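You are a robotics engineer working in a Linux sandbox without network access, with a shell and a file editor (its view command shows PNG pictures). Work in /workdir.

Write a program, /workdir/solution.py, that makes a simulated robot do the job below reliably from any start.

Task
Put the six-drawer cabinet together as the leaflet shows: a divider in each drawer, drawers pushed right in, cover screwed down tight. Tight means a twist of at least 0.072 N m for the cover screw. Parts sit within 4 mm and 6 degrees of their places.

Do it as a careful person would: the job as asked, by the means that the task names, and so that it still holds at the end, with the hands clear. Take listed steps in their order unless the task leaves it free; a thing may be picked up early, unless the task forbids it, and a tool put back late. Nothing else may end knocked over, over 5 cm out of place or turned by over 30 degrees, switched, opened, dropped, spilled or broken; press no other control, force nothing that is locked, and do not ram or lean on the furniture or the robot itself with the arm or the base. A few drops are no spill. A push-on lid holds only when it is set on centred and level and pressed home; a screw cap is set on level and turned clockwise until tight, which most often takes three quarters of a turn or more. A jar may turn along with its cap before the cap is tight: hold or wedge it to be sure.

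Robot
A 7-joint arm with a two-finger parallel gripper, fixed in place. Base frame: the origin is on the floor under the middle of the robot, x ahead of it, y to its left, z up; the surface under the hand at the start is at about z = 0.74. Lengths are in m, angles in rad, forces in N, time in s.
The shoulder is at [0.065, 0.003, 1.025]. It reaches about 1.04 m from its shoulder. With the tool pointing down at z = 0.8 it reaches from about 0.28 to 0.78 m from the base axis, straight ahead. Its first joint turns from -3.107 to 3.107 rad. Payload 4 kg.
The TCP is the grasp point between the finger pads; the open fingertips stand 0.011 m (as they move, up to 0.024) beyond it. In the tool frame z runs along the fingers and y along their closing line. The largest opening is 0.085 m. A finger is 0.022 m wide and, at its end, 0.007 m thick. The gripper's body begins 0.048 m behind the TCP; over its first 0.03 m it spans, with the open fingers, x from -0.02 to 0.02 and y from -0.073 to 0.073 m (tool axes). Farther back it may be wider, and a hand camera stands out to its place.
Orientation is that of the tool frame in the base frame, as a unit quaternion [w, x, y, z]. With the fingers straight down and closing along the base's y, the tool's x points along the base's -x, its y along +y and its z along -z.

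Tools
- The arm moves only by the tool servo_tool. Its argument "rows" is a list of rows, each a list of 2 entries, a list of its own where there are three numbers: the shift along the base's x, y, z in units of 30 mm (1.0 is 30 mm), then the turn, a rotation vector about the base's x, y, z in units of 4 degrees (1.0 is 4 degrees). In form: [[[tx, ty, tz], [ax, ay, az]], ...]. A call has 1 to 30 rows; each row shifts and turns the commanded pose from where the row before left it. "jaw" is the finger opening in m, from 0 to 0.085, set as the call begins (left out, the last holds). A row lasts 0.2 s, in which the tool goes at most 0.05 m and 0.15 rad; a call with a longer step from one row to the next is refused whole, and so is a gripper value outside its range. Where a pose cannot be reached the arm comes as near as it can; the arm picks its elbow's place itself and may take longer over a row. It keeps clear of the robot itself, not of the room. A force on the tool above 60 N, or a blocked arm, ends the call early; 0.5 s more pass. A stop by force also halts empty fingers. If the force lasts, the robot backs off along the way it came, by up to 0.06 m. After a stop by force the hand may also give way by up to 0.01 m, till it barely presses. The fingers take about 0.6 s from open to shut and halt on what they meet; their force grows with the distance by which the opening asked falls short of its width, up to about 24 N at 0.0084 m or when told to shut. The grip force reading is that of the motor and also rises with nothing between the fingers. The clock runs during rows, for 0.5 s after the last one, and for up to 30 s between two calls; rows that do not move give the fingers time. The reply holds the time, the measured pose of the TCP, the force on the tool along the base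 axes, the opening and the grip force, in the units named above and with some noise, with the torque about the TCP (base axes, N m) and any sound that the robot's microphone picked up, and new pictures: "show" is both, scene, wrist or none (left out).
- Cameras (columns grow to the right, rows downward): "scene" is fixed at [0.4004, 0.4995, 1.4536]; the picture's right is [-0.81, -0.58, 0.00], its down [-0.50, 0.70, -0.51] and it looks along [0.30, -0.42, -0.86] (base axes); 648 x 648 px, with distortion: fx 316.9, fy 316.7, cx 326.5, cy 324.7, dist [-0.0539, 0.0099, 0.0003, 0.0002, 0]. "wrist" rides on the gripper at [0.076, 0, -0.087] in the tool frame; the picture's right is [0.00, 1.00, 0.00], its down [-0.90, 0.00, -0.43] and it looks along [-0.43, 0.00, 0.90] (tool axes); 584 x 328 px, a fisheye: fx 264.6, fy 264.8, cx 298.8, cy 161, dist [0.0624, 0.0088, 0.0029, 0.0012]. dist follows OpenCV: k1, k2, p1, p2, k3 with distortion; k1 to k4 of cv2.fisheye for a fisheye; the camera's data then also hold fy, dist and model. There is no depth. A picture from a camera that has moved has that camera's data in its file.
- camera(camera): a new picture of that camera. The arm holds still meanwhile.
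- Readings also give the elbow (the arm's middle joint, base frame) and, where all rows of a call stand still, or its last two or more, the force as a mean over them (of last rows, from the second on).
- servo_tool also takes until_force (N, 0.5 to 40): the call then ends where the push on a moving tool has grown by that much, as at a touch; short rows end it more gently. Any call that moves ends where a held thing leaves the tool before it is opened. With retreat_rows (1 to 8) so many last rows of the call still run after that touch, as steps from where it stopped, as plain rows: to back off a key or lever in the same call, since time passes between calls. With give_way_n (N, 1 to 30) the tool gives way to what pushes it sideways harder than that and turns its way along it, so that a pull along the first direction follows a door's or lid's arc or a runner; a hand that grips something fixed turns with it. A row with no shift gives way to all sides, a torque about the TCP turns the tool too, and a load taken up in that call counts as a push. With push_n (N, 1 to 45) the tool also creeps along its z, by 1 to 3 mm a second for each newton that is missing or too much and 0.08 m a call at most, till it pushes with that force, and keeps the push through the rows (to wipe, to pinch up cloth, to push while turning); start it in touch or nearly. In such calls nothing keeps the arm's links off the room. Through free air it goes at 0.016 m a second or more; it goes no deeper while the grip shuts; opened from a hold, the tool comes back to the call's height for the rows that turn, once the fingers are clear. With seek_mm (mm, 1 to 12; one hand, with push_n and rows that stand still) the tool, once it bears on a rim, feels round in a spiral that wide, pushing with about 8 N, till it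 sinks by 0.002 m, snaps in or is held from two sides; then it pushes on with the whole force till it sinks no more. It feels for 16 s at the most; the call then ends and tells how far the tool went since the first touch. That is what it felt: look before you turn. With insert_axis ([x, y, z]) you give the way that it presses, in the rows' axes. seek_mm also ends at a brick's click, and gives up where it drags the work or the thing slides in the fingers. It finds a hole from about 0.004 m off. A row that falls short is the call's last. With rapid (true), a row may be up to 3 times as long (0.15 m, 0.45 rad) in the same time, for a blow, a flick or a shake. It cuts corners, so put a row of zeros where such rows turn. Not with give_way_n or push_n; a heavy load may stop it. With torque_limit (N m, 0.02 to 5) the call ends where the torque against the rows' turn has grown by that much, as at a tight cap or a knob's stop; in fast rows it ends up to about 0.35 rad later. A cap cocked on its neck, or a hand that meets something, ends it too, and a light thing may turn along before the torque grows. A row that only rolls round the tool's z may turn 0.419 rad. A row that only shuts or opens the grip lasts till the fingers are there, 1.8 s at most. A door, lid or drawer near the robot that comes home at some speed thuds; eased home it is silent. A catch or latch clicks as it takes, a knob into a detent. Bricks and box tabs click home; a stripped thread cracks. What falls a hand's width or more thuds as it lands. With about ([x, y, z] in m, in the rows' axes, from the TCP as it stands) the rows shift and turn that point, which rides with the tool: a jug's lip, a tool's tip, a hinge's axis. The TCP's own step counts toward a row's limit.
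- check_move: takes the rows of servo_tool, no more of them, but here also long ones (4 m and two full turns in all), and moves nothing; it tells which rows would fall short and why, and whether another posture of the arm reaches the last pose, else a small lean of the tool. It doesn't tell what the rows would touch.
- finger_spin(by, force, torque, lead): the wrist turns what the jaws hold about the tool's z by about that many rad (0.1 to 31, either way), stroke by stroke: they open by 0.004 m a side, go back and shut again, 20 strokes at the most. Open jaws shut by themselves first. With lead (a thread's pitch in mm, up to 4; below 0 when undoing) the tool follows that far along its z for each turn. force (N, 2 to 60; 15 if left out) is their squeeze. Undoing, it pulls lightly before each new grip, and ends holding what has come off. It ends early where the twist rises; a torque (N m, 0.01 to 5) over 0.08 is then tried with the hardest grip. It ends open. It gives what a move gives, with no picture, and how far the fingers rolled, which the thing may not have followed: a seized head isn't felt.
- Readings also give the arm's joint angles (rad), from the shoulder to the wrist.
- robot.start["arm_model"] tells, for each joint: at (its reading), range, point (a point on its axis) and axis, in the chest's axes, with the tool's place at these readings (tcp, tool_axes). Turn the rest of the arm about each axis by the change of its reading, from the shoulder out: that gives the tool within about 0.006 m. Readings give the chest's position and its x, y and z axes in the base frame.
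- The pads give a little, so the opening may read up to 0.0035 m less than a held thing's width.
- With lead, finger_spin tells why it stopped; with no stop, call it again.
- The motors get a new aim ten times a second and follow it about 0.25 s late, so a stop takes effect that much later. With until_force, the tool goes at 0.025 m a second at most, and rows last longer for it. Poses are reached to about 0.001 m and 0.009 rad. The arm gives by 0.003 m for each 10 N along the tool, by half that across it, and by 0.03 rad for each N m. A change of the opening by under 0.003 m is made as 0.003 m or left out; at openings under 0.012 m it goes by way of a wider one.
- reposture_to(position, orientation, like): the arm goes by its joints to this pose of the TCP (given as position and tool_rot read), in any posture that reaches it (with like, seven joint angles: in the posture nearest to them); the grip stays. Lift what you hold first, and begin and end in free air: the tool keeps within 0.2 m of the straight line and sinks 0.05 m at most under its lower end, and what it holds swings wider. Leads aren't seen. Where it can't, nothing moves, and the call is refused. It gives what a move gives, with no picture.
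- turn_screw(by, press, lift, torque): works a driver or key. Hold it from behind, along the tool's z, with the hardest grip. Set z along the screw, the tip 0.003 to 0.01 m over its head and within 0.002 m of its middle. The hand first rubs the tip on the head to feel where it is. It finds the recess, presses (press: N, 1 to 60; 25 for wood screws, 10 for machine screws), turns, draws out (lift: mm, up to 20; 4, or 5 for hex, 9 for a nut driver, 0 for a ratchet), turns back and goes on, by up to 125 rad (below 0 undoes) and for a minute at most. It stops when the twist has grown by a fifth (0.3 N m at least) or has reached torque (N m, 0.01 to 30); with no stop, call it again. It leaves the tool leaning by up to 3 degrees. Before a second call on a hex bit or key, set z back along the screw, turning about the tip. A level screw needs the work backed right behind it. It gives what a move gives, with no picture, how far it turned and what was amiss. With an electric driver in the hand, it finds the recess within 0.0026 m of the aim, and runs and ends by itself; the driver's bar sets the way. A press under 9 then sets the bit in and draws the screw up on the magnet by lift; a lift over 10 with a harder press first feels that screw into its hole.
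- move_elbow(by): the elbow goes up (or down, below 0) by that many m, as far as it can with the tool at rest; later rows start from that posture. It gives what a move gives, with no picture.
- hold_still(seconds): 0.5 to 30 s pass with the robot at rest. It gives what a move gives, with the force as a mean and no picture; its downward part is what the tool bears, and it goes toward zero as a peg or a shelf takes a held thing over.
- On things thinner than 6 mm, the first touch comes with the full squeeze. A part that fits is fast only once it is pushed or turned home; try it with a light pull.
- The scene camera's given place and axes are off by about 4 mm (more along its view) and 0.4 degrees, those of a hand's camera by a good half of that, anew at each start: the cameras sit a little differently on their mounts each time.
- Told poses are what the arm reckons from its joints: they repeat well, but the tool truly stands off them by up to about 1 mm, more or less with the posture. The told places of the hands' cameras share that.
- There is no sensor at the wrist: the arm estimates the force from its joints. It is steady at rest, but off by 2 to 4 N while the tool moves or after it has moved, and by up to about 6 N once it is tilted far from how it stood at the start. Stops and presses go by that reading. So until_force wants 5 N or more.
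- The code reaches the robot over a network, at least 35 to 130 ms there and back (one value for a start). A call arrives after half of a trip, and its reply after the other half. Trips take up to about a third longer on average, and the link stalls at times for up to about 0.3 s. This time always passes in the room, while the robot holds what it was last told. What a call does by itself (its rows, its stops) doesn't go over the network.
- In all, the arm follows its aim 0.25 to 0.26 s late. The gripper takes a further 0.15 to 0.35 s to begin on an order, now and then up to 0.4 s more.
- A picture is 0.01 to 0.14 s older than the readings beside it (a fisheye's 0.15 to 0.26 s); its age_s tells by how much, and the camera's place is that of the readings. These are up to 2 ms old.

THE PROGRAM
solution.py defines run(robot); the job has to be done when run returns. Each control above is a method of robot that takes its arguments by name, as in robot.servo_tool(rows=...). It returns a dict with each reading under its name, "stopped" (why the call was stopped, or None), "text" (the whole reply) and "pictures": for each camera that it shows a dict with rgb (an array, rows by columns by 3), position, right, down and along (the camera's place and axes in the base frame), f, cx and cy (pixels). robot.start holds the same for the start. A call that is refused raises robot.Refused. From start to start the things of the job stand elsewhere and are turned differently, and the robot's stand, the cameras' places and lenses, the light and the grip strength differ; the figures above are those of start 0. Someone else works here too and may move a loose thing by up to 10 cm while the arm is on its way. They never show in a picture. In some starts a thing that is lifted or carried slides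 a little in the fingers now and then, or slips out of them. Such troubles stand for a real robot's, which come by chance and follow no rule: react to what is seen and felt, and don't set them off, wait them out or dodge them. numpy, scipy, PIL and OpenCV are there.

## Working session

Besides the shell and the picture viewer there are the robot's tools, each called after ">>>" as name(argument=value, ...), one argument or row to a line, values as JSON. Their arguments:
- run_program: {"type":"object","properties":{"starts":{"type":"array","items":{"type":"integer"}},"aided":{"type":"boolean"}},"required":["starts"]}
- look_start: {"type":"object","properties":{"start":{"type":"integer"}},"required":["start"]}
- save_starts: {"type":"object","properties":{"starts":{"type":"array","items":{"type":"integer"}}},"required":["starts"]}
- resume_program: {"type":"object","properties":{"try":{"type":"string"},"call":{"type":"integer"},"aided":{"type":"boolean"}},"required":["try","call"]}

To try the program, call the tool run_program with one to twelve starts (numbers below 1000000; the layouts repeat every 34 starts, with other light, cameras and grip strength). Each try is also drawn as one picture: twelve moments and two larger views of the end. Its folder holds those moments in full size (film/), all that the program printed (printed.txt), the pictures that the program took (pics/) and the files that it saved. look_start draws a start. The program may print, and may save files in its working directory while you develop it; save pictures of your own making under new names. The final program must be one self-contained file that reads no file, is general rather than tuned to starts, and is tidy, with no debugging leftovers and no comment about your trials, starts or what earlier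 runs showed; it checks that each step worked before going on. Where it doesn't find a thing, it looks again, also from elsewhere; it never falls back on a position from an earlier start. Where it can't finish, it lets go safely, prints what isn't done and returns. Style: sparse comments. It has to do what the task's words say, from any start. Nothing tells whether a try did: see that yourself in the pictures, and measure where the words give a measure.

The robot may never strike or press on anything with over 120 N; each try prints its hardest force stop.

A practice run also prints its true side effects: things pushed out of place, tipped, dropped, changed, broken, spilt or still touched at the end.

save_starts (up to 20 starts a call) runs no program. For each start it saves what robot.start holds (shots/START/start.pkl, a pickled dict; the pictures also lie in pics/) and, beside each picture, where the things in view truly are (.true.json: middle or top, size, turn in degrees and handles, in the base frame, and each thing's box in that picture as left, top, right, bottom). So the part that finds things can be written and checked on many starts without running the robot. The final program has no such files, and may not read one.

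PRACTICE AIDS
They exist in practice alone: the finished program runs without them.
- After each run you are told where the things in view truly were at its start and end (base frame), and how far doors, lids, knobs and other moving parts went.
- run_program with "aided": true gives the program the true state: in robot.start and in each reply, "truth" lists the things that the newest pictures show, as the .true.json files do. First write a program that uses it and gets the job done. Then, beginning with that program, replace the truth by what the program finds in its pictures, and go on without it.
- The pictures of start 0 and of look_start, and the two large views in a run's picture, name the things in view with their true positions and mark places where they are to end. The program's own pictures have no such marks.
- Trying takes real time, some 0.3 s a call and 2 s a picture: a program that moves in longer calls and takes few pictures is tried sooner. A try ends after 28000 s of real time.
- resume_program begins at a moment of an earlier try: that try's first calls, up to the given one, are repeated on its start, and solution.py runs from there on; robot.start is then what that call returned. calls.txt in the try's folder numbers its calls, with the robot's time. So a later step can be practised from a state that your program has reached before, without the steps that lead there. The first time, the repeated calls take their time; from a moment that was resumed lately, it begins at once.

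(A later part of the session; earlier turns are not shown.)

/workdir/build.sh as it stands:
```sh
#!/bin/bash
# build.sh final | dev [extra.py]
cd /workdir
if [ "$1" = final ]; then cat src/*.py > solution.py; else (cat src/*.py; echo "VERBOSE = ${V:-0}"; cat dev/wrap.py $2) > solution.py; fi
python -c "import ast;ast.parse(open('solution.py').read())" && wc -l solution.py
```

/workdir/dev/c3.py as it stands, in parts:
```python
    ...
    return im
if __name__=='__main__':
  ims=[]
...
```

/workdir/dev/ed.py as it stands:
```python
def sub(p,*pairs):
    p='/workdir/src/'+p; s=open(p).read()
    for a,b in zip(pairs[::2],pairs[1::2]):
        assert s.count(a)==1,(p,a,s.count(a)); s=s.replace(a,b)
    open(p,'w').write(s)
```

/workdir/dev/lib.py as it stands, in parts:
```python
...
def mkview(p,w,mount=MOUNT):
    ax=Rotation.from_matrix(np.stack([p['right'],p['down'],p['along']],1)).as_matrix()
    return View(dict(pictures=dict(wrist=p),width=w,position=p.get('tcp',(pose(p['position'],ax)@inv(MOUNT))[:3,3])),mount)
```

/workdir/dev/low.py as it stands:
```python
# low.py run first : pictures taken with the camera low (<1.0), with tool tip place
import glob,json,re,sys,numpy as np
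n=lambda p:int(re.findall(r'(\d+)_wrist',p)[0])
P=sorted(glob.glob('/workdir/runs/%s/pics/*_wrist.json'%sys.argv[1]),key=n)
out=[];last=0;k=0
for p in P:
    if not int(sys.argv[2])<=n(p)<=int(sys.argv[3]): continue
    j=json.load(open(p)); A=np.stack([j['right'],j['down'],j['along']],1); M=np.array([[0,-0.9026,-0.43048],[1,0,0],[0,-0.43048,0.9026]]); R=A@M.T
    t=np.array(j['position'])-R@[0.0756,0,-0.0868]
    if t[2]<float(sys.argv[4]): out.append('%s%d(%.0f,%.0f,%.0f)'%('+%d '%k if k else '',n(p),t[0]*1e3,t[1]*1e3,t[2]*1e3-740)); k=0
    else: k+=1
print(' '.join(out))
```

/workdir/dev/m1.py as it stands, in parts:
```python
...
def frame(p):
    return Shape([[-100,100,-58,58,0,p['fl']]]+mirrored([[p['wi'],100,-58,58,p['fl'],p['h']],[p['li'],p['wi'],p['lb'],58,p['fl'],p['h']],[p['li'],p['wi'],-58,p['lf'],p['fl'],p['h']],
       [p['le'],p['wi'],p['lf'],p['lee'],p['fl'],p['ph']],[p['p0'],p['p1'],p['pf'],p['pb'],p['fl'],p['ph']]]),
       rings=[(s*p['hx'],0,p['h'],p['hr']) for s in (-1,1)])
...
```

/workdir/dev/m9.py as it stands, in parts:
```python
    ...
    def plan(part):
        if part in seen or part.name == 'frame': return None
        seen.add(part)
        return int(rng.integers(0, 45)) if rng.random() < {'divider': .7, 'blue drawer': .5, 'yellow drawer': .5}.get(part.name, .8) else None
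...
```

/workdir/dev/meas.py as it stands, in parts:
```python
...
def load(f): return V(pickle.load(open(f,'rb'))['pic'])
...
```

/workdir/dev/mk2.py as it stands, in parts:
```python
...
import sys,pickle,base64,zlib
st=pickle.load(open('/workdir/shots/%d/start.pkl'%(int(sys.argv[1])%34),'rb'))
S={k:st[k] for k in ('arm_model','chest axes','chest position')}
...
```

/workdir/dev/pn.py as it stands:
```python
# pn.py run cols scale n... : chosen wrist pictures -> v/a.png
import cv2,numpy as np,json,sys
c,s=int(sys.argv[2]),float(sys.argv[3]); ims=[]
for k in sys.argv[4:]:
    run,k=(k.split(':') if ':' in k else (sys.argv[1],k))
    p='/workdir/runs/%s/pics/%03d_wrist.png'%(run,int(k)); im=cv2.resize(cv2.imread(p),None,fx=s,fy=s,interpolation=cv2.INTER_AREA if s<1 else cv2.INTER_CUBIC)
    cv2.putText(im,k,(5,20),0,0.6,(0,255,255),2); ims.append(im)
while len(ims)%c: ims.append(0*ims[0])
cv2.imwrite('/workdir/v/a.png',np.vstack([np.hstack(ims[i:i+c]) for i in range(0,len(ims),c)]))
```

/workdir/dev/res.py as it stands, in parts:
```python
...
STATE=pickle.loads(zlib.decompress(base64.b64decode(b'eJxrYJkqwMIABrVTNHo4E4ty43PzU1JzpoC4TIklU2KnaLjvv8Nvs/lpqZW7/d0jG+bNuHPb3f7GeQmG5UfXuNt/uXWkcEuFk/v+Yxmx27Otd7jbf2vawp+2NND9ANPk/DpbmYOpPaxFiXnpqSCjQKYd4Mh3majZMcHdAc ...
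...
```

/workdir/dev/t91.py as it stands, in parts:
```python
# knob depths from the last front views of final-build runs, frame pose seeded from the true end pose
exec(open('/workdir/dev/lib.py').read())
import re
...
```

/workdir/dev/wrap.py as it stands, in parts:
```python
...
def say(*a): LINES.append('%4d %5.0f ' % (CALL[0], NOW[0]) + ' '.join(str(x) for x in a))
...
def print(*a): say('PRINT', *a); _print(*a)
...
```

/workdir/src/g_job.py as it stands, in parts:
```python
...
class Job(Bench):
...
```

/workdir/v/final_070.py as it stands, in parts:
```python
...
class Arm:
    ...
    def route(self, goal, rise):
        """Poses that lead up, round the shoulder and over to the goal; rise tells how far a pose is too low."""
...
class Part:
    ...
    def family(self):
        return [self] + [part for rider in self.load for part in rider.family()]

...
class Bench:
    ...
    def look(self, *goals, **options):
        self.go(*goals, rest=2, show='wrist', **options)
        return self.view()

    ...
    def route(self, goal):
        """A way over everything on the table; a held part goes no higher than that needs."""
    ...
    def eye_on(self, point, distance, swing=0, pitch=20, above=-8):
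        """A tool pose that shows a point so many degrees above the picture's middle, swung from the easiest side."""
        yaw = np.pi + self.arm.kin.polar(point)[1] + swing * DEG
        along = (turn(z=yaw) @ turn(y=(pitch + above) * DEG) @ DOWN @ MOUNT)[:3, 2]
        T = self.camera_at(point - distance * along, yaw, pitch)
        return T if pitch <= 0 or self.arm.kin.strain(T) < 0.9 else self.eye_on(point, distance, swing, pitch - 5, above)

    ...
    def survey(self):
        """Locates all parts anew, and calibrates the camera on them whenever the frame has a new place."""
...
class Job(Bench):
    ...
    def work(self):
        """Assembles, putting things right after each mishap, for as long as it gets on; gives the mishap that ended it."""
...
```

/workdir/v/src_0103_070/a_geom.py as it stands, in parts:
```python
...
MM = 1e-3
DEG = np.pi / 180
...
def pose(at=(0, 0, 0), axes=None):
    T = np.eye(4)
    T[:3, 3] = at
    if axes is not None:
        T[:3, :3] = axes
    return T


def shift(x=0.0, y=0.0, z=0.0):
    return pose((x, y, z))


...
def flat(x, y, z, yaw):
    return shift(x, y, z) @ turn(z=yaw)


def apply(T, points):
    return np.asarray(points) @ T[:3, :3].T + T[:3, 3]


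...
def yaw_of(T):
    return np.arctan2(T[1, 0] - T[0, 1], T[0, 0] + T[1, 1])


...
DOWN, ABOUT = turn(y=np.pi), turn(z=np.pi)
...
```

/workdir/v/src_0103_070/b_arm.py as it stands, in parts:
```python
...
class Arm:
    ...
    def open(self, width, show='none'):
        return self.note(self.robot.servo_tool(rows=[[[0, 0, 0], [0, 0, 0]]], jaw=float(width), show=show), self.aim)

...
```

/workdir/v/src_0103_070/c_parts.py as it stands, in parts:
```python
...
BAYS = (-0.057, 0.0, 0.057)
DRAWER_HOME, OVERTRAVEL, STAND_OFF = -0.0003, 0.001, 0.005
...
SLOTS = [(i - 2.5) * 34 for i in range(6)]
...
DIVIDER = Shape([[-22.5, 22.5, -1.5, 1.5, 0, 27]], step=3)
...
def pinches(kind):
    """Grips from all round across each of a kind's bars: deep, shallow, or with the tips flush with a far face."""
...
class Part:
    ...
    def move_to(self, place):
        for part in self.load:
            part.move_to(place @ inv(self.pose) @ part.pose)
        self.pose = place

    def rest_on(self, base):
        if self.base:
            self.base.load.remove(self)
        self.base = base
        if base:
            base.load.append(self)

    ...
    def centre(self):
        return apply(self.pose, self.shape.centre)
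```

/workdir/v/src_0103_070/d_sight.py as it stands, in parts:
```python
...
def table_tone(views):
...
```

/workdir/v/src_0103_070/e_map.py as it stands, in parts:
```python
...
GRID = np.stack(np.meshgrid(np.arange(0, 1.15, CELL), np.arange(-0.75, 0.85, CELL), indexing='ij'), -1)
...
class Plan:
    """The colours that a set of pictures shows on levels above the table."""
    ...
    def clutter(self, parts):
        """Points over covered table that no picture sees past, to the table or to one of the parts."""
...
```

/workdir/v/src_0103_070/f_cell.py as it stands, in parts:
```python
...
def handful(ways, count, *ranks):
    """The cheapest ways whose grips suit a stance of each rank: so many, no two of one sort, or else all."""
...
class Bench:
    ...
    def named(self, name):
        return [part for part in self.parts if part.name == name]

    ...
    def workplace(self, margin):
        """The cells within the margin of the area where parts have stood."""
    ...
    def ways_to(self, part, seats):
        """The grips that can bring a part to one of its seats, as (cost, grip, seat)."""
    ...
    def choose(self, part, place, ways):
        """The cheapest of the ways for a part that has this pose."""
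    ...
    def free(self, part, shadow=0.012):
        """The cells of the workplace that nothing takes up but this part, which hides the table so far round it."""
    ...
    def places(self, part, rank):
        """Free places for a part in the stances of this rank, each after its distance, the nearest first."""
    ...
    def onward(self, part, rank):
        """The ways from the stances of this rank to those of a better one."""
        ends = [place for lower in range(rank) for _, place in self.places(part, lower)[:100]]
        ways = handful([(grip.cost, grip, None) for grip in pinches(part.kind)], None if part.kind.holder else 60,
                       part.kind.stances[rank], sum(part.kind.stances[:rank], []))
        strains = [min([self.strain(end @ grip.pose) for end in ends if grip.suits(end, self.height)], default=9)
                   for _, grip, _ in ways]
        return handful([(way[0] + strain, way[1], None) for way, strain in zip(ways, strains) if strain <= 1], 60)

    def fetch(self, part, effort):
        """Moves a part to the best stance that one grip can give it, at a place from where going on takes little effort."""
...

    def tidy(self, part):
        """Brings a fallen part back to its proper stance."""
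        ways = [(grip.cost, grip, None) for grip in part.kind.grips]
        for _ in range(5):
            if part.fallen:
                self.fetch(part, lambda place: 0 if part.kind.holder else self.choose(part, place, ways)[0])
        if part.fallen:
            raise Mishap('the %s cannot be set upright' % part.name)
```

View /workdir/v/fronts.png

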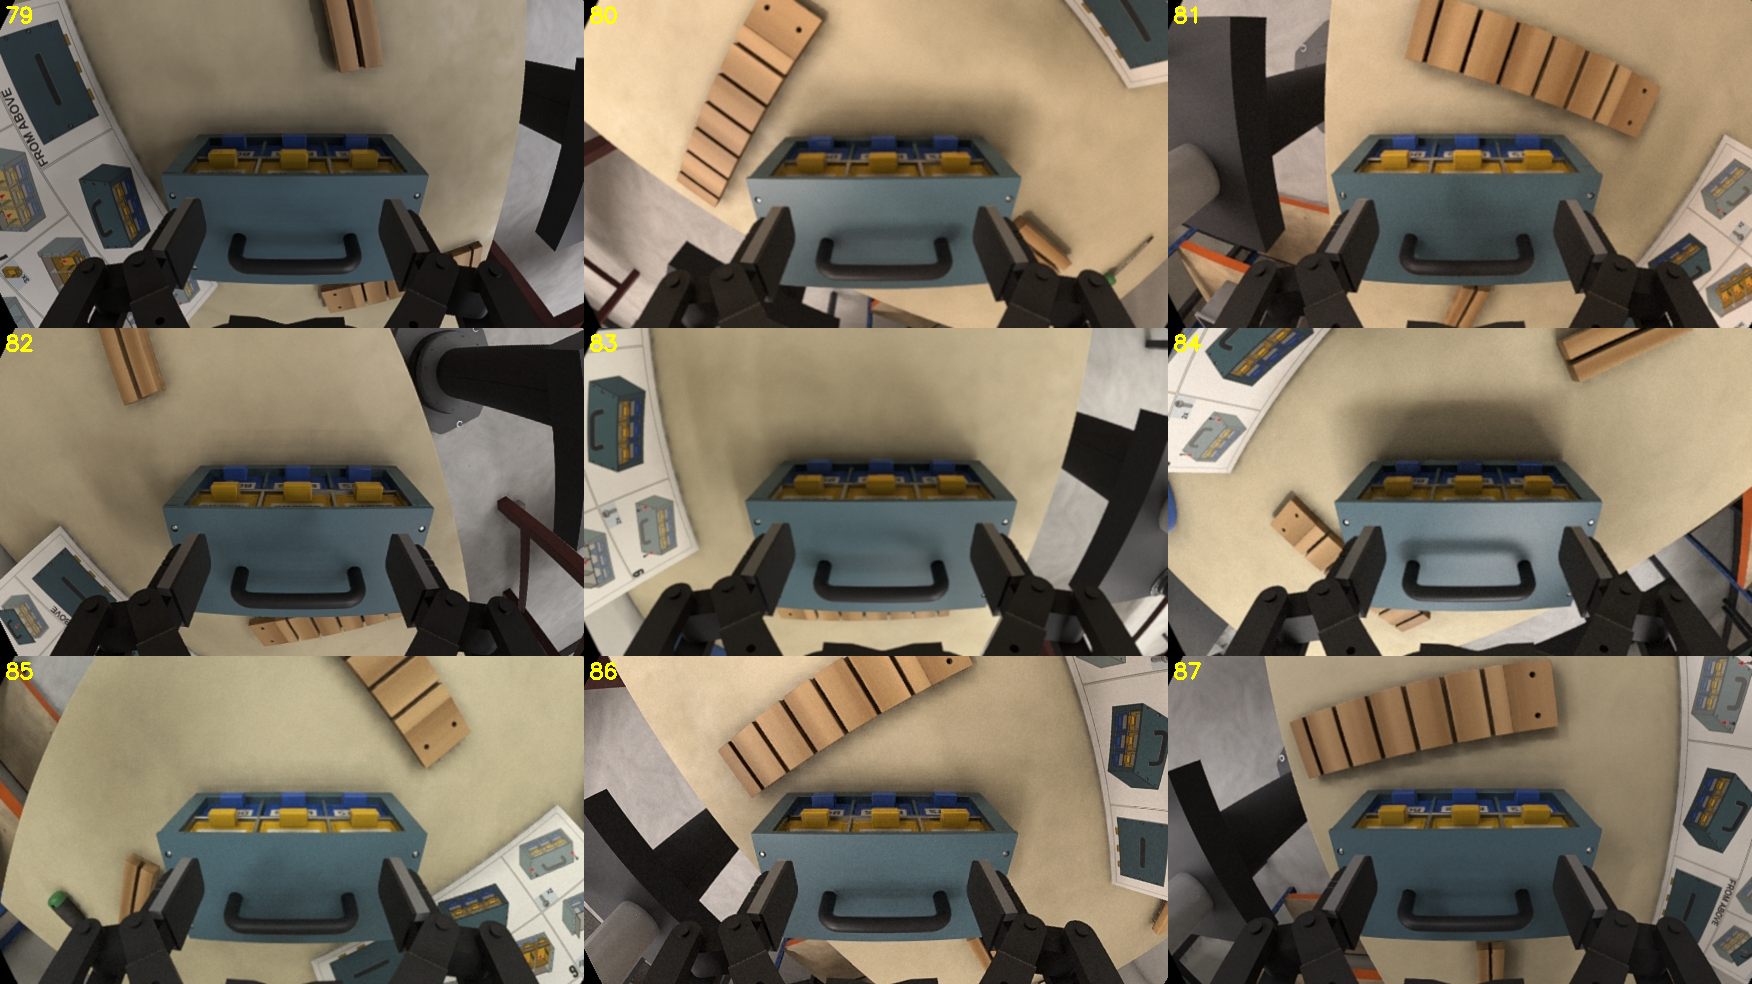

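```bash
cd /workdir && python dev/pn.py 070_start78 4 0.8 167 170 186 189 194 196 199 201 205 208 212 215 218 220 224 227 232 238 240 244 && cp v/a.png v/b.png; python dev/low.py 070_start78 165 700 0.80; grep -n "divider" src/c_parts.py; grep -n "def pinches" -A42 src/c_parts.py
```

```text
+2 170(448,157,42) +15 196(436,157,42) 199(437,157,36) +7 215(483,271,29) 218(482,271,24) +7 235(482,270,29) 238(482,270,24) +7 254(482,269,27) 259(482,269,22) +7 277(480,272,27) 284(480,270,22) +21 320(481,266,29) 324(481,267,24) +7 340(479,269,32) 343(478,268,26) +7 360(480,277,29) 366(480,276,24) +7 382(479,271,29) 386(479,272,24) +7 403(485,262,29) 408(485,264,24) +21 442(481,266,28) 445(481,266,24) +7 460(483,262,29) 464(483,264,24) +7 480(476,277,29) 486(477,276,24) +7 501(485,258,29) 504(484,261,24) +7 519(483,269,32) 522(482,269,26) +21 557(483,271,29) 566(482,271,24) +16 589(484,293,28) 594(485,294,22) +7 609(501,270,27) 613(501,270,22) +7 629(501,271,30) 640(501,268,25) +7 656(500,271,32) 661(498,270,26) +7 676(502,270,32) 680(500,270,26)
178:    'divider': Kind(DIVIDER, 'grey', (), grips((0, 0, 13), (0, 180), 3),
104:def pinches(kind):
105-    """Grips from all round across each of a kind's bars: deep, shallow, or with the tips flush with a far face."""
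106-    if kind.shape is SCREW:
107-        return screw_pinches()
108-    found = []
109-    for bar, (axis, box) in enumerate(kind.bars):
110-        box = np.reshape(box, (3, 2)) * MM
111-        across, *plane = np.roll(np.eye(3), -'xyz'.index(axis), 0)
112-        half, plane = np.ptp(box, axis=1) / 2, np.array(plane)
113-        face = np.array(list(itertools.product(np.arange(-29, 30, 2) / 30, repeat=2))) @ (plane * half)
114-        for angle in range(0, 360, 15):
115-            z = np.array([np.cos(angle * DEG), np.sin(angle * DEG)]) @ plane
116-            x = np.cross(across, z)
117-            for side in np.linspace(-1, 1, 11) * max((face @ x).max(), 0.018):
118-                strip = face[np.abs(face @ x - side) < 0.0105] @ z
119-                if not len(strip):
120-                    continue
121-                flush = [(abs(n) @ half - 0.0003 - side * (n @ x) - 0.011 * abs(n @ x)) / (n @ z)
122-                         for n in np.r_[plane, -plane] if n @ z > 0.3]
123-                for depth in {round(min(d, strip.min() + 0.016), 4) for d in flush + [1, strip.min() + 0.007]}:
124-                    area = np.sum(strip < depth) * np.prod(plane @ half) / (15 * MM) ** 2
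125-                    tip = pose(box.mean(1) + side * x + depth * z, np.c_[x, across, z])
126-                    lever = np.linalg.norm(plane @ (tip[:3, 3] - kind.shape.centre))
127-                    for back in (0, 1) if area > 3 else ():
128-                        cost = 1.2 / np.sqrt(area) + kind.heft * lever
129-                        found.append(Grip(tip @ turn(z=back * np.pi), 2 * half @ across, cost, (bar, angle, back)))
130-    return [grip for grip in found
131-            if not any(contacts(kind.shape, grip.pose, width, [0]) for width in (grip.opening, grip.width + 0.0015))]
132-
133-
134-def resting(shape, *turns, sunk=0.0):
135-    """The shape after each of these turns (degrees about x and y), on the level z = 0 with its centre over the origin."""
136-    turns = [turn(x * DEG, y * DEG) for x, y in turns]
137-    return [shift(*-apply(R, shape.centre)[:2], -apply(R, shape.corners)[:, 2].min() - sunk) @ R for R in turns]
138-
139-
140-class Kind:
141-    """What a part looks like from above, how it is held to fit it, where else it can be pinched, and how it can rest.
142-
143-    The stances come in ranks, the proper one first; those that are sunk stand in a slot of the holder.
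144-    """
145-
146-    def __init__(self, shape, colour, levels=(), holds=(), bars=(), stances=None, even=True, holder=None, heft=6):
```

View /workdir/v/b.png

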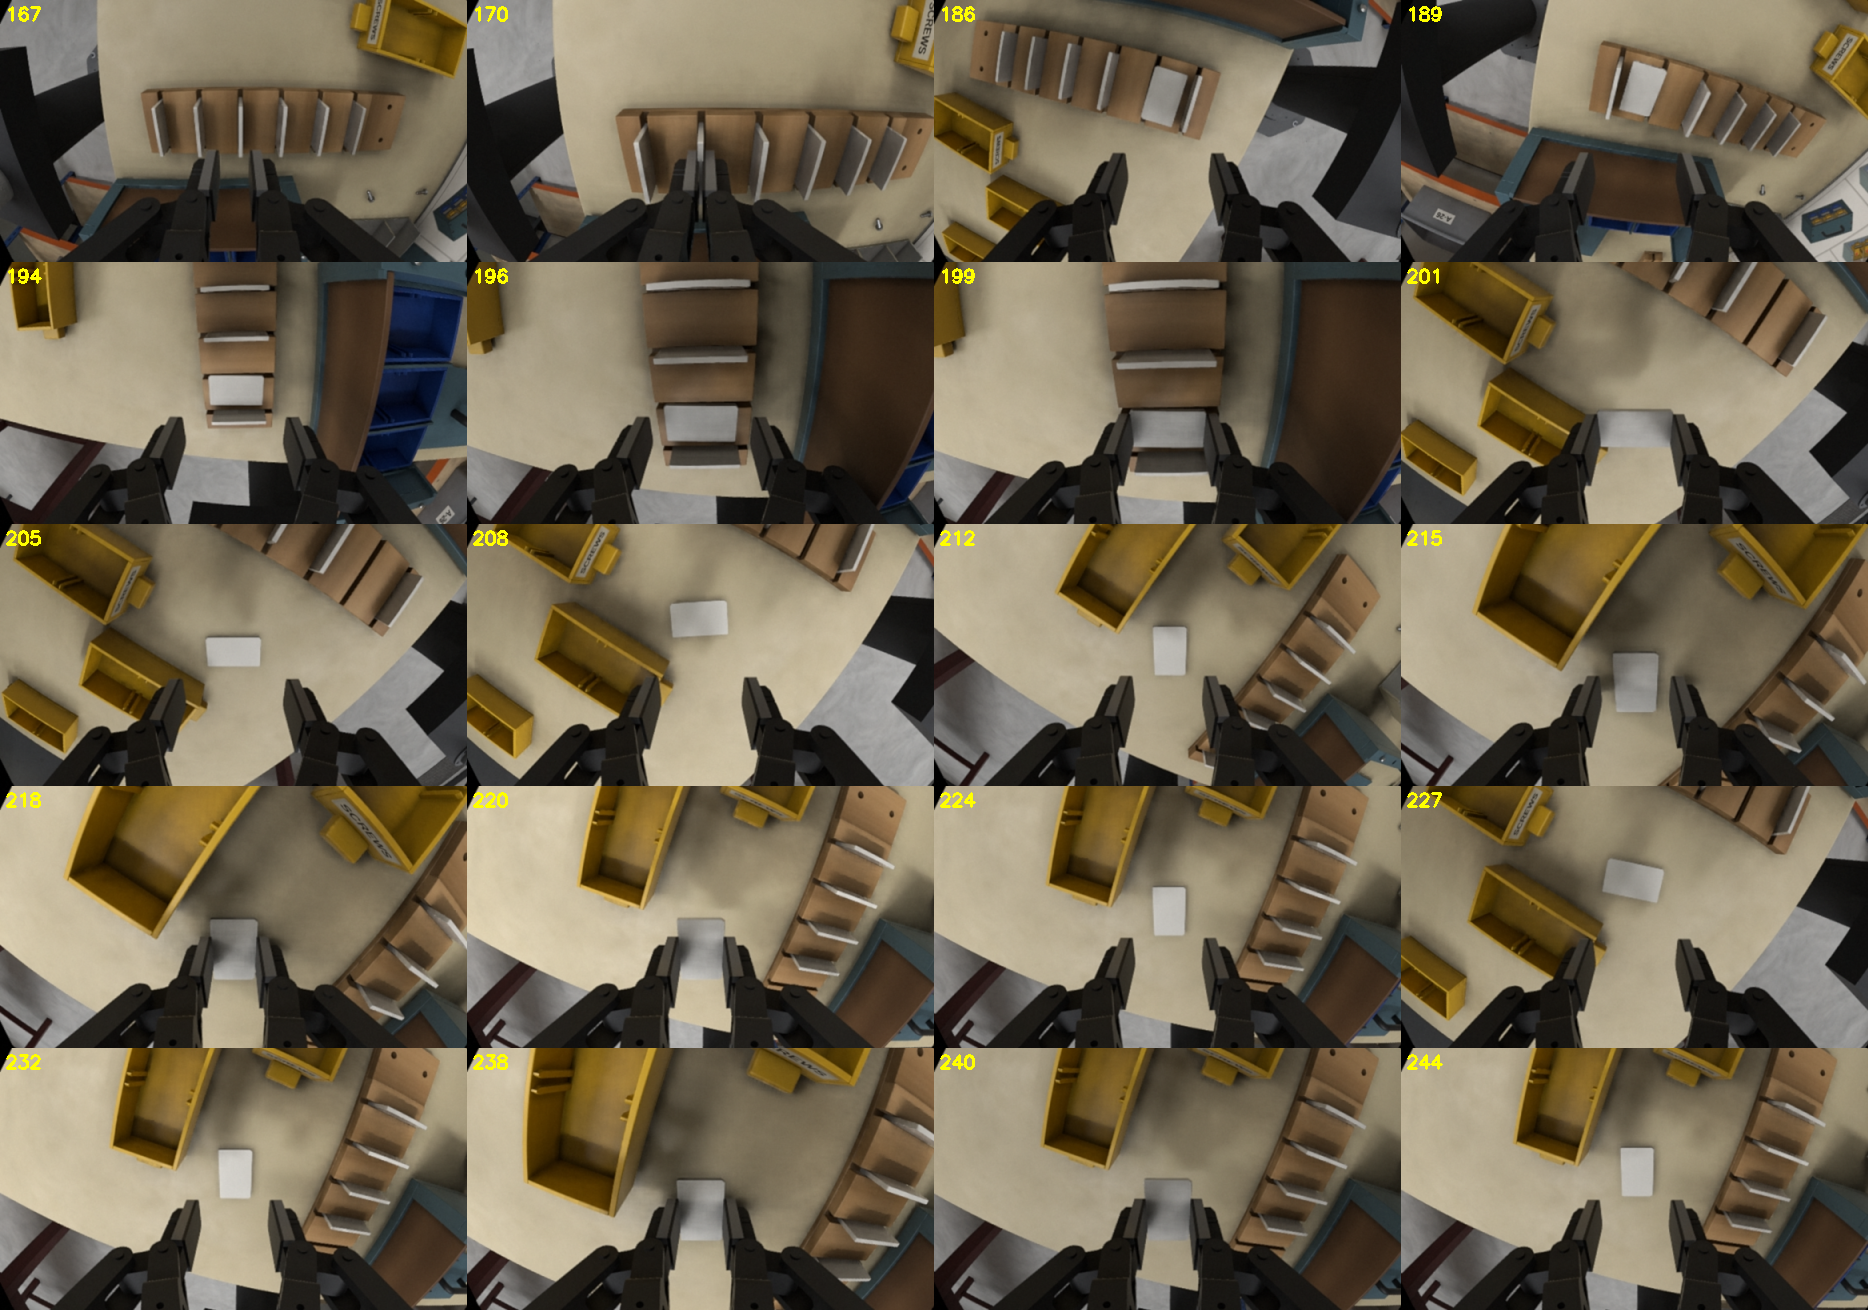

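```bash
cd /workdir; sed -n 146,200p src/c_parts.py; grep -n "class Grip" -A26 src/c_parts.py; grep -n "^DIVIDER" -A2 src/c_parts.py
```

```text
    def __init__(self, shape, colour, levels=(), holds=(), bars=(), stances=None, even=True, holder=None, heft=6):
        self.shape, self.colour, self.levels, self.grips, self.bars = shape, colour, levels, holds, bars
        self.even, self.holder, self.heft = even, holder, heft
        self.foot = shape.boxes[0] if shape is DRAWER else np.c_[shape.low, shape.high]
        self.stances = stances or [[np.eye(4)]]


def drawer_kind(colour):
    bars = [('x', [-26, 26, -50, 50, 0, 32]), ('z', [-26, 26, -50, 50, 0, 32]), ('x', [-11, 11, -63, -50, 4, 13.5])]
    bars += [('x', wall) for wall in mirrored([[23.4, 26, -50, 50, 0, 32]])]
    bars += [('y', wall) for wall in mirrored([[-26, 26, 47.4, 50, 0, 32]], 'y')]
    return Kind(DRAWER, colour, (0.003, 0.028), grips((0, -48.7, 18), (0, 180), 2.6), bars,
                [[np.eye(4)], resting(DRAWER, (0, 90), (0, -90), (-90, 0)), resting(DRAWER, (180, 0))], even=False)


LYING = shift(-0.0087, 0, 0.0021) @ turn(y=81 * DEG)
KINDS = {
    'frame': Kind(FRAME, 'teal', (0.015, 0.045), bars=[('x', [-29.9, 29.9, -40, 40, 15.6, 49.8])], even=False, heft=40),
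    'cover': Kind(COVER, 'teal', (0.005,), off_middle(26, 12, lambda lean: 8 - 0.4 * lean),
                  [('y', [-50, 50, -6, 6, 20, 44]), ('z', [-100, 100, -58, 58, 2, 7])], heft=15),
    'blue drawer': drawer_kind('blue'),
    'yellow drawer': drawer_kind('yellow'),
    'rack': Kind(RACK, 'wood', (0.003, 0.015), even=False),
    'stand': Kind(STAND, 'wood', (0.003, 0.015)),
    'shelf': Kind(SHELF, 'grey', (0.003, 0.015), grips((0, 0, 15), (90, 270), 59.8, SLIGHT[:-1]),
                  [('x', [a, b, -51, 51, 0, 36.8])
                   for a, b in ((-29.9, 29.9), (27.2, 29.9), (-29.9, -27.2), (84.4, 87), (-87, -84.4))],
                  [[np.eye(4)], resting(SHELF, (90, 0), (-90, 0)), resting(SHELF, (180, 0))], heft=12),
    'back panel': Kind(PANEL, 'wood', (), off_middle(48, 3.6, lambda lean: max(0, 22 + 2.1 * lean)),
                       [(axis, [-87, 87, -1.8, 1.8, 0, 71]) for axis in 'yz'],
                       [resting(PANEL, (0, 0), (180, 0), sunk=0.014), resting(PANEL, (0, 90), (0, -90), sunk=0.014),
                        resting(PANEL, (90, 0), (-90, 0))], holder='stand', heft=12),
    'divider': Kind(DIVIDER, 'grey', (), grips((0, 0, 13), (0, 180), 3),
                    [(axis, [-22.5, 22.5, -1.5, 1.5, 0, 27]) for axis in 'xyz'],
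                    [resting(DIVIDER, (0, 0), (180, 0), sunk=0.0055), resting(DIVIDER, (90, 0), (-90, 0))], holder='rack'),
    # A lying screw is taken by its head between the pads' corners, which leaves its tip free.
    'screw': Kind(SCREW, 'grey', (), grips((0, 0, 12.5), range(0, 360, 30), 8.5) + grips((-6.7, 0, 10.6), [0], 8.5, [-18])
                  + grips((0, 0, 12.5), range(0, 360, 45), 8.5, (-15, 15), 0.7), stances=[[LYING]]),
}
# Shut fingers that stand before a drawer's knob, edge-on.
NUDGES = [Grip(shift(0, -0.063 - STAND_OFF, 0.011) @ turn(x=lean * DEG) @ flat(0, -0.011, -0.003, yaw * DEG) @ DOWN, 0,
               0.5 + lean / 80) for lean in (0, 8, 14, 22, 30) for yaw in (90, 270)]
SEATS = {'stand': [shift(z=0.005)], 'rack': [shift(0, y * MM, 0.005) for y in SLOTS]}
TOPS = {'stand': 0.02, 'rack': 0.0136, 'cover': 0.007}


class Part:
    def __init__(self, name, place=np.eye(4), base=None):
        self.name, self.kind, self.shape, self.pose = name, KINDS[name], KINDS[name].shape, place
        self.base, self.load = None, []
        self.fallen, self.misses, self.tries = False, 0, []
        self.rest_on(base)

    def move_to(self, place):
        for part in self.load:
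65:class Grip:
66-    """A pinch: the fingertips' pose in a part's frame, the thickness there, and what speaks against it."""
67-
68-    def __init__(self, tip, width, cost, sort=None):
69-        self.width, self.opening, self.cost, self.sort = width, min(width + 0.015, 0.085), cost, sort
70-        self.pose = tip @ shift(z=-fingertip(width))
71-
72-    def suits(self, place, floor):
73-        """Whether the hand comes from above and clears the floor when the part has this pose."""
74-        T = place @ self.pose
75-        return T[2, 2] < -0.4 and (hand(self.width)[1] @ T[2, :3]).min() + T[2, 3] > floor - 0.7 * MM
76-
77-
78-def grips(at, yaws, thick, leans=(0,), cost=0.0):
79-    """Pinches from above with the fingertips at a point (mm), leaning about the closing line."""
80-    return [Grip(flat(*np.array(at) * MM, yaw * DEG) @ turn(y=lean * DEG) @ DOWN, thick * MM, cost + abs(lean) / 25)
81-            for yaw in yaws for lean in leans]
82-
83-
84-def off_middle(z, thick, offset):
85-    """Pinches on a long part, moved toward one end so that the camera has that end in sight."""
86-    return [grips((side * offset(lean), 0, z), [90 + side * 90], thick, [lean])[0] for side in (-1, 1) for lean in SLIGHT]
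87-
88-
89-def screw_pinches():
90-    """Grips on a lying screw, across it or aslant. A leaning pad's edge has to pass under the middle of what it meets."""
91-    head, tip = apply(LYING, [(0, 0, 0.0155), (0, 0, 0)])
24:DIVIDER = Shape([[-22.5, 22.5, -1.5, 1.5, 0, 27]], step=3)
25-RACK = Shape([[-29.8, 29.8, -102.6, 102.6, 0, 5], [-29.8, 29.8, 102.6, 145, 0, 12.9]]
26-             + [[-29.8, 29.8, a, b, 5, 13.6] for a, b in zip(LANDS[::2], LANDS[1::2])])
```

```bash
cd /workdir && sed -n 200,232p src/c_parts.py; cat > dev/t92.py <<'E'
# 070/78: which ways lead from a flat divider into the rack, with the rack full and empty
exec(open('/workdir/dev/lib.py').read())
st=pickle.load(open('/workdir/shots/%d/start.pkl'%(78%34),'rb'))
class R: start=st; Refused=Exception
J=Job(R())
def pic(n,w=0.085):
    f='/workdir/runs/070_start78/pics/%03d_wrist.'%n; p=json.load(open(f+'json')); p['rgb']=cv2.imread(f+'png')[:,:,::-1].copy(); return mkview(p,w)
views=[pic(n) for n in range(302,312)]
J.tone=table_tone(views); J.plan=Plan(views,0.74,J.tone)
K=lambda n:[p for p in J.kit if p.name==n]
F=J.frame; F.pose=flat(.455,.032,.74,10*DEG)
def put(p,b,T): p.rest_on(b); p.pose=b.pose@T
put(K('back panel')[0],F,shift(0,.0515,.0156))
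for p,b in zip(K('blue drawer'),BAYS): put(p,F,shift(b,DRAWER_HOME,.0156))
for p,(x,y,a) in zip(K('yellow drawer'),[(.526,.34,-90),(.618,.268,-90),(.642,.491,95)]): p.pose=flat(x,y,.74,a*DEG)@shift(y=.0065)
K('shelf')[0].pose=flat(.683,-.02,.74,178*DEG); K('cover')[0].pose=flat(.429,-.167,.738,-88*DEG); K('stand')[0].pose=flat(.62,-.253,.74,-79*DEG)
rack=K('rack')[0]; rack.move_to(flat(.4975,.1635,.74,-83*DEG)); rack.move_to(rack.pose@shift(y=-np.mean(SLOTS)*MM))
D=K('divider'); print([d.centre.round(3).tolist() for d in D])
d=min(D,key=lambda p:abs(p.centre[0]-.447)); d.rest_on(None); d.fallen=True; d.pose=flat(.482,.27,.74,30*DEG)@d.kind.stances[1][0]
J.parts=list(J.kit)
J.room=ndimage.binary_dilation(J.plan.top,iterations=10)&J.workplace(0.25)|J.workplace(0.1); J.room|=np.linalg.norm(GRID-J.arm.kin.shoulder[:2],axis=2)<0.4
J.clutter=J.fixtures=J.plan.clutter(J.parts)
def report(tag):
    ways=handful([(g.cost,g,None) for g in pinches(d.kind)],None,d.kind.stances[1],d.kind.stances[0])
    best={}
    for _,place in J.places(d,0):
        c,g,_=J.choose(d,place,ways); k=round(apply(place,d.shape.centre)[0],3)
        if c<best.get(k,(np.inf,))[0]: best[k]=(round(c,2),g.sort,round(g.width,3))
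    print(tag,len(ways),'ways; slot x -> best cost',best)
    J.transfer=lambda part,rank,grip,place: print('   fetch -> rank',rank,grip.sort,round(grip.width,3),apply(place,part.shape.centre).round(3))
    t=time.time()
    try: J.fetch(d,lambda place:0)
    except Exception as e: print('   fetch failed',repr(e))
    print('   %.0f s'%(time.time()-t),flush=True)
if __name__=='__main__':
    report('full rack')
    for p in D:
        if p is not d: p.rest_on(None); J.parts.remove(p)
    report('empty rack')
    for p in K('yellow drawer')+K('shelf'): J.parts.remove(p)
    report('empty rack, drawers gone')
E
timeout 400 python dev/t92.py
```

```text
        for part in self.load:
            part.move_to(place @ inv(self.pose) @ part.pose)
        self.pose = place

    def rest_on(self, base):
        if self.base:
            self.base.load.remove(self)
        self.base = base
        if base:
            base.load.append(self)

    def root(self):
        return self.base.root() if self.base else self

    def family(self):
        return [self] + [part for rider in self.load for part in rider.family()]

    def whole(self):
        shape = self.shape
        for part in self.family()[1:]:
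            if part.shape is not SCREW:
                shape = shape.bearing(part.shape, inv(self.pose) @ part.pose)
        return shape

    @property
    def fitted(self):
        return self.base is not None and self.base.name not in SEATS

    @property
    def centre(self):
        return apply(self.pose, self.shape.centre)
[[0.413, 0.153, 0.758], [0.447, 0.157, 0.758], [0.481, 0.161, 0.758], [0.514, 0.166, 0.758], [0.548, 0.17, 0.758], [0.582, 0.174, 0.758]]
full rack 20 ways; slot x -> best cost {np.float64(0.447): (np.float64(4.7), (0, 240, 0), np.float64(0.045))}
   fetch -> rank 1 (2, 270, 0) 0.027 [0.48  0.27  0.741]
   5 s
empty rack 20 ways; slot x -> best cost {np.float64(0.413): (np.float64(4.75), (0, 240, 0), np.float64(0.045)), np.float64(0.447): (np.float64(4.7), (0, 240, 0), np.float64(0.045)), np.float64(0.481): (np.float64(5.22), (0, 240, 0), np.float64(0.045)), np.float64(0.514): (np.float64(1.3), (0, 120, 1), np.float64(0.045)), np.float64(0.548): (np.float64(0.63), (0, 120, 1), np.float64(0.045)), np.float64(0.582): (np.float64(2.33), (0, 240, 0), np.float64(0.045))}
   fetch -> rank 1 (0, 180, 0) 0.045 [0.48  0.27  0.741]
   3 s
empty rack, drawers gone 20 ways; slot x -> best cost {np.float64(0.413): (np.float64(4.75), (0, 240, 0), np.float64(0.045)), np.float64(0.447): (np.float64(4.7), (0, 240, 0), np.float64(0.045)), np.float64(0.481): (np.float64(5.22), (0, 240, 0), np.float64(0.045)), np.float64(0.514): (np.float64(1.3), (0, 120, 1), np.float64(0.045)), np.float64(0.548): (np.float64(0.63), (0, 120, 1), np.float64(0.045)), np.float64(0.582): (np.float64(2.33), (0, 240, 0), np.float64(0.045))}
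   fetch -> rank 1 (0, 180, 1) 0.045 [0.5   0.27  0.741]
   2 s
```

```bash
cd /workdir && python - <<'E'
exec(open('/workdir/dev/ed.py').read())
sub('f_cell.py',
'''    def tidy(self, part):
        """Brings a fallen part back to its proper stance."""
        ways = [(grip.cost, grip, None) for grip in part.kind.grips]
        for _ in range(5):
            if part.fallen:
                self.fetch(part, lambda place: 0 if part.kind.holder else self.choose(part, place, ways)[0])
        if part.fallen:
''',
'''    def can_wait(self, part):
        """A divider that finds no way from the table into the rack may lie there till all the slots are free."""
        return (part.shape is DIVIDER and len(part.tries) > 2 and part.centre[2] < self.height + 0.005
                and any(other.base and not other.fitted for other in self.named('divider')))

    def tidy(self, part):
        """Brings a fallen part back to its proper stance."""
        ways = [(grip.cost, grip, None) for grip in part.kind.grips]
        for _ in range(5):
            if part.fallen and not self.can_wait(part):
                self.fetch(part, lambda place: 0 if part.kind.holder else self.choose(part, place, ways)[0])
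        if part.fallen and not self.can_wait(part):
''')
E
cat > dev/t93.py <<'E'
src=open('/workdir/dev/t92.py').read(); exec(src[:src.index("if __name__")])
def transfer(part,rank,grip,place):
    print('   fetch -> rank',rank,grip.sort,round(grip.width,3),apply(place,part.shape.centre).round(3),'yaw %.0f'%(yaw_of(place)/DEG),flush=True)
    part.pose=place; part.fallen=bool(rank)
J.transfer=transfer
J.tidy(d); print('full rack: waits',J.can_wait(d),d.fallen)
ways=J.ways_to(D[0],[K('blue drawer')[0].pose@shift(z=.0033)@h for h in (np.eye(4),ABOUT)])
print('pick costs',[(p is d,round(float(J.choose(p,p.pose,ways)[0]),2)) for p in D])
for p in D:
    if p is not d: p.rest_on(None); J.parts.remove(p)
for p in K('yellow drawer')+K('shelf'): J.parts.remove(p)
for yaw in (None,0,45,90,135):
    if yaw is not None: d.pose=flat(.482,.27,.74,yaw*DEG)@d.kind.stances[1][0]; d.fallen=True; d.tries=[]
    print('empty rack, yaw',yaw)
    try: J.tidy(d); print('   OK')
    except Mishap as e: print('   ',e)
E
timeout 500 python dev/t93.py
```

```text
[[0.413, 0.153, 0.758], [0.447, 0.157, 0.758], [0.481, 0.161, 0.758], [0.514, 0.166, 0.758], [0.548, 0.17, 0.758], [0.582, 0.174, 0.758]]
   fetch -> rank 1 (2, 270, 0) 0.027 [0.48  0.27  0.741] yaw 30
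   fetch -> rank 1 (0, 180, 0) 0.045 [0.48  0.27  0.741] yaw 30
   fetch -> rank 1 (0, 180, 1) 0.045 [0.48  0.27  0.741] yaw 30
full rack: waits True True
pick costs [(False, 0.47), (True, inf), (False, 0.34), (False, 0.34), (False, 0.34), (False, 0.34)]
empty rack, yaw None
   fetch -> rank 1 (2, 255, 0) 0.027 [0.5   0.27  0.741] yaw 30
   fetch -> rank 1 (0, 165, 0) 0.045 [0.5   0.27  0.741] yaw 30
   fetch -> rank 1 (0, 195, 1) 0.045 [0.5   0.27  0.741] yaw 30
   fetch -> rank 1 (2, 270, 0) 0.027 [0.5   0.27  0.741] yaw 30
   fetch -> rank 1 (2, 240, 0) 0.027 [0.5   0.27  0.741] yaw 30
    the divider cannot be set upright
empty rack, yaw 0
   fetch -> rank 0 (0, 120, 1) 0.045 [0.548 0.17  0.762] yaw 0
   OK
empty rack, yaw 45
   fetch -> rank 1 (2, 270, 0) 0.027 [0.5   0.27  0.741] yaw 45
   fetch -> rank 1 (0, 180, 1) 0.045 [0.5   0.27  0.741] yaw 45
   fetch -> rank 1 (0, 180, 0) 0.045 [0.5   0.27  0.741] yaw 45
   fetch -> rank 1 (2, 255, 0) 0.027 [0.5   0.27  0.741] yaw 45
   fetch -> rank 1 (0, 195, 1) 0.045 [0.5   0.27  0.741] yaw 45
    the divider cannot be set upright
empty rack, yaw 90
   fetch -> rank 1 (2, 270, 0) 0.027 [0.5   0.27  0.741] yaw 45
   fetch -> rank 1 (0, 180, 1) 0.045 [0.5   0.27  0.741] yaw 45
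   fetch -> rank 1 (0, 180, 0) 0.045 [0.5   0.27  0.741] yaw 45
   fetch -> rank 1 (2, 255, 0) 0.027 [0.5   0.27  0.741] yaw 45
   fetch -> rank 1 (0, 195, 1) 0.045 [0.5   0.27  0.741] yaw 45
    the divider cannot be set upright
empty rack, yaw 135
   fetch -> rank 1 (0, 180, 1) 0.045 [0.52  0.27  0.741] yaw -165
   fetch -> rank 0 (0, 240, 0) 0.045 [0.548 0.17  0.762] yaw -83
   OK
```

```bash
cd /workdir && python - <<'E'
exec(open('/workdir/dev/ed.py').read())
sub('f_cell.py',
'''        return handful([(way[0] + strain, way[1], None) for way, strain in zip(ways, strains) if strain <= 1], 60)
''',
'''        ways = [(way[0] + strain, way[1], None) for way, strain in zip(ways, strains) if strain <= 1]
        if part.shape is DIVIDER:
            # The leaning hand has room at some slots only, and from one side.
            ways = [(way[0] + 1.5 * all(self.choose(part, end, [way])[0] >= 4 for end in ends), *way[1:]) for way in ways]
        return handful(ways, 60)
''')
E
cat >> dev/t93.py <<'E'
for yaw in (20,60,110,160):
    d.pose=flat(.56,.40,.74,yaw*DEG)@d.kind.stances[1][0]; d.fallen=True; d.tries=[]
    print('empty rack, elsewhere, yaw',yaw)
    try: J.tidy(d); print('   OK')
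    except Mishap as e: print('   ',e)
E
time timeout 550 python dev/t93.py
```

```text
[[0.413, 0.153, 0.758], [0.447, 0.157, 0.758], [0.481, 0.161, 0.758], [0.514, 0.166, 0.758], [0.548, 0.17, 0.758], [0.582, 0.174, 0.758]]
   fetch -> rank 1 (2, 270, 0) 0.027 [0.48  0.27  0.741] yaw 30
   fetch -> rank 1 (0, 180, 0) 0.045 [0.48  0.27  0.741] yaw 30
   fetch -> rank 1 (0, 180, 1) 0.045 [0.48  0.27  0.741] yaw 30
full rack: waits True True
pick costs [(False, 0.47), (True, inf), (False, 0.34), (False, 0.34), (False, 0.34), (False, 0.34)]
empty rack, yaw None
   fetch -> rank 1 (2, 255, 0) 0.027 [0.5   0.23  0.741] yaw 15
   fetch -> rank 0 (0, 120, 1) 0.045 [0.548 0.17  0.762] yaw 0
   OK
empty rack, yaw 0
   fetch -> rank 0 (0, 120, 1) 0.045 [0.548 0.17  0.762] yaw 0
   OK
empty rack, yaw 45
   fetch -> rank 1 (2, 270, 0) 0.027 [0.46  0.39  0.741] yaw 45
   fetch -> rank 0 (0, 240, 0) 0.045 [0.548 0.17  0.762] yaw -83
   OK
empty rack, yaw 90
   fetch -> rank 1 (2, 270, 0) 0.027 [0.44  0.37  0.741] yaw 60
   fetch -> rank 0 (0, 240, 0) 0.045 [0.548 0.17  0.762] yaw -83
   OK
empty rack, yaw 135
   fetch -> rank 1 (0, 180, 1) 0.045 [0.48  0.23  0.741] yaw 180
   fetch -> rank 0 (0, 240, 0) 0.045 [0.548 0.17  0.762] yaw -83
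   OK
empty rack, elsewhere, yaw 20
   fetch -> rank 0 (0, 240, 0) 0.045 [0.548 0.17  0.762] yaw -83
   OK
empty rack, elsewhere, yaw 60
   fetch -> rank 1 (2, 270, 0) 0.027 [0.56  0.41  0.741] yaw 30
   fetch -> rank 0 (0, 240, 0) 0.045 [0.548 0.17  0.762] yaw -83
   OK
empty rack, elsewhere, yaw 110
   fetch -> rank 1 (2, 270, 0) 0.027 [0.58  0.41  0.741] yaw 20
   fetch -> rank 0 (0, 240, 0) 0.045 [0.548 0.17  0.762] yaw -83
   OK
empty rack, elsewhere, yaw 160
   fetch -> rank 1 (2, 270, 1) 0.027 [0.58  0.41  0.741] yaw -170
   fetch -> rank 0 (0, 120, 1) 0.045 [0.548 0.17  0.762] yaw 0
   OK
real	2m38.525s
user	2m39.554s
sys	0m0.129s
```

```bash
cd /workdir; cat runs/070_start78/pics/178_wrist.json | tr -d '\n ' | cut -c1-500; echo; sed -n 135,160p runs/070_start78/calls.txt | tr '\n' ';'; python - <<'E'
import json,glob,re
print(sorted(int(re.findall(r'(\d+)_wrist',p)[0]) for p in glob.glob('/workdir/runs/070_start78/pics/*_wrist.json'))[:14])
E
head -14 runs/070_start78/calls.txt | tr '\n' ';'; sed -n 160,200p runs/070_start78/calls.txt | tr '\n' ';'
cat > dev/m25.py <<'E'
def MAIN(robot):
    robot.start = dict(STATE, **robot.start); J = Job(robot); JOB[0] = J
    K = lambda n: [p for p in J.kit if p.name == n]
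    def put(p, b, T): p.rest_on(b); p.pose = b.pose @ T
    F = J.frame; F.pose = flat(0.455 + 0.012, 0.032, 0.74, 10 * DEG)
    put(K('back panel')[0], F, shift(0, 0.0515, 0.0156))
    for p, b in zip(K('blue drawer'), BAYS): put(p, F, shift(b, DRAWER_HOME, 0.0156))
    d = K('divider')[1]; d.rest_on(None); J.kit.remove(d)
    J.parts = F.family(); J.survey()
    J.kit.append(d); d.fallen = True; d.pose = flat(0.436, 0.157, 0.754, 7 * DEG) @ d.kind.stances[1][0]; J.fixtures = None
    class Done(BaseException): pass
    install, move, n = J.install, J.arm.move, [0]
    def inst(name, *a):
        if name == 'cover': raise Done('all dividers in')
        return install(name, *a)
    def mv(*a, **k):
        n[0] += 1
        if n[0] > 520: raise Done('cap')
        return move(*a, **k)
    J.install, J.arm.move = inst, mv
    try: say('end', J.work())
    except Done as e: say('done', e, n[0]); print('done', e)
    n[0] = 0
    J.look(*J.route(J.eye_on(J.frame.centre, 0.3, 0, 15, 6)), jaw=0.085)
E
python dev/mk2.py 78 dev/m25.py && V=0 ./build.sh dev dev/res.py
```

```text
{"position":[0.5847,0.2905,1.1395],"right":[0.4854,-0.8743,0.0047],"down":[-0.8566,-0.4766,-0.1974],"along":[0.1748,0.0918,-0.9804],"f":264.6,"cx":298.8,"cy":161.0,"fy":264.8,"dist":[0.0624,0.0088,0.0029,0.0012],"model":"fisheye","age_s":0.198}

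135 388.8 s servo_tool;136 390.5 s servo_tool;137 392.4 s servo_tool;138 393.6 s servo_tool;139 395.5 s servo_tool;140 396.8 s servo_tool;141 403.4 s servo_tool;142 405.2 s servo_tool;143 407.5 s servo_tool;144 409.9 s servo_tool;145 412.1 s servo_tool;146 414.3 s servo_tool;147 416.2 s servo_tool;148 418.4 s servo_tool;149 420.8 s servo_tool;150 422.8 s servo_tool;151 424.8 s servo_tool;152 432.9 s servo_tool;153 439.4 s servo_tool;154 441.0 s servo_tool;155 445.4 s servo_tool;156 449.8 s servo_tool;157 486.3 s servo_tool;158 488.5 s servo_tool;159 489.7 s servo_tool;160 491.7 s servo_tool;[0, 3, 4, 5, 7, 8, 9, 11, 12, 13, 15, 16, 18, 19]
1 7.9 s reposture_to;2 9.1 s servo_tool;3 11.2 s servo_tool;4 13.6 s servo_tool;5 15.8 s servo_tool;6 18.0 s servo_tool;7 20.0 s servo_tool;8 22.1 s servo_tool;9 24.1 s servo_tool;10 26.1 s servo_tool;11 28.1 s servo_tool;12 46.0 s servo_tool;13 49.9 s servo_tool;14 54.5 s servo_tool;160 491.7 s servo_tool;161 492.4 s servo_tool;162 493.6 s servo_tool;163 495.5 s servo_tool;164 497.1 s servo_tool;165 501.1 s servo_tool;166 503.6 s servo_tool;167 505.3 s servo_tool;168 506.5 s servo_tool;169 508.3 s servo_tool;170 513.3 s servo_tool;171 518.1 s servo_tool;172 522.9 s servo_tool;173 529.5 s servo_tool;174 531.4 s servo_tool;175 549.7 s servo_tool;176 550.7 s servo_tool;177 552.7 s servo_tool;178 553.5 s servo_tool;179 554.4 s servo_tool;180 556.1 s servo_tool;181 557.7 s servo_tool;182 560.3 s servo_tool;183 562.6 s servo_tool;184 564.4 s servo_tool;185 565.5 s servo_tool;186 567.3 s servo_tool;187 574.1 s servo_tool;188 575.3 s servo_tool;189 580.1 s servo_tool;190 584.8 s servo_tool;191 591.4 s servo_tool;192 593.4 s servo_tool;193 611.5 s servo_tool;194 612.5 s servo_tool;195 614.5 s servo_tool;196 615.3 s servo_tool;197 616.2 s servo_tool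;198 617.9 s servo_tool;199 619.6 s servo_tool;200 621.7 s servo_tool;2464 solution.py
```

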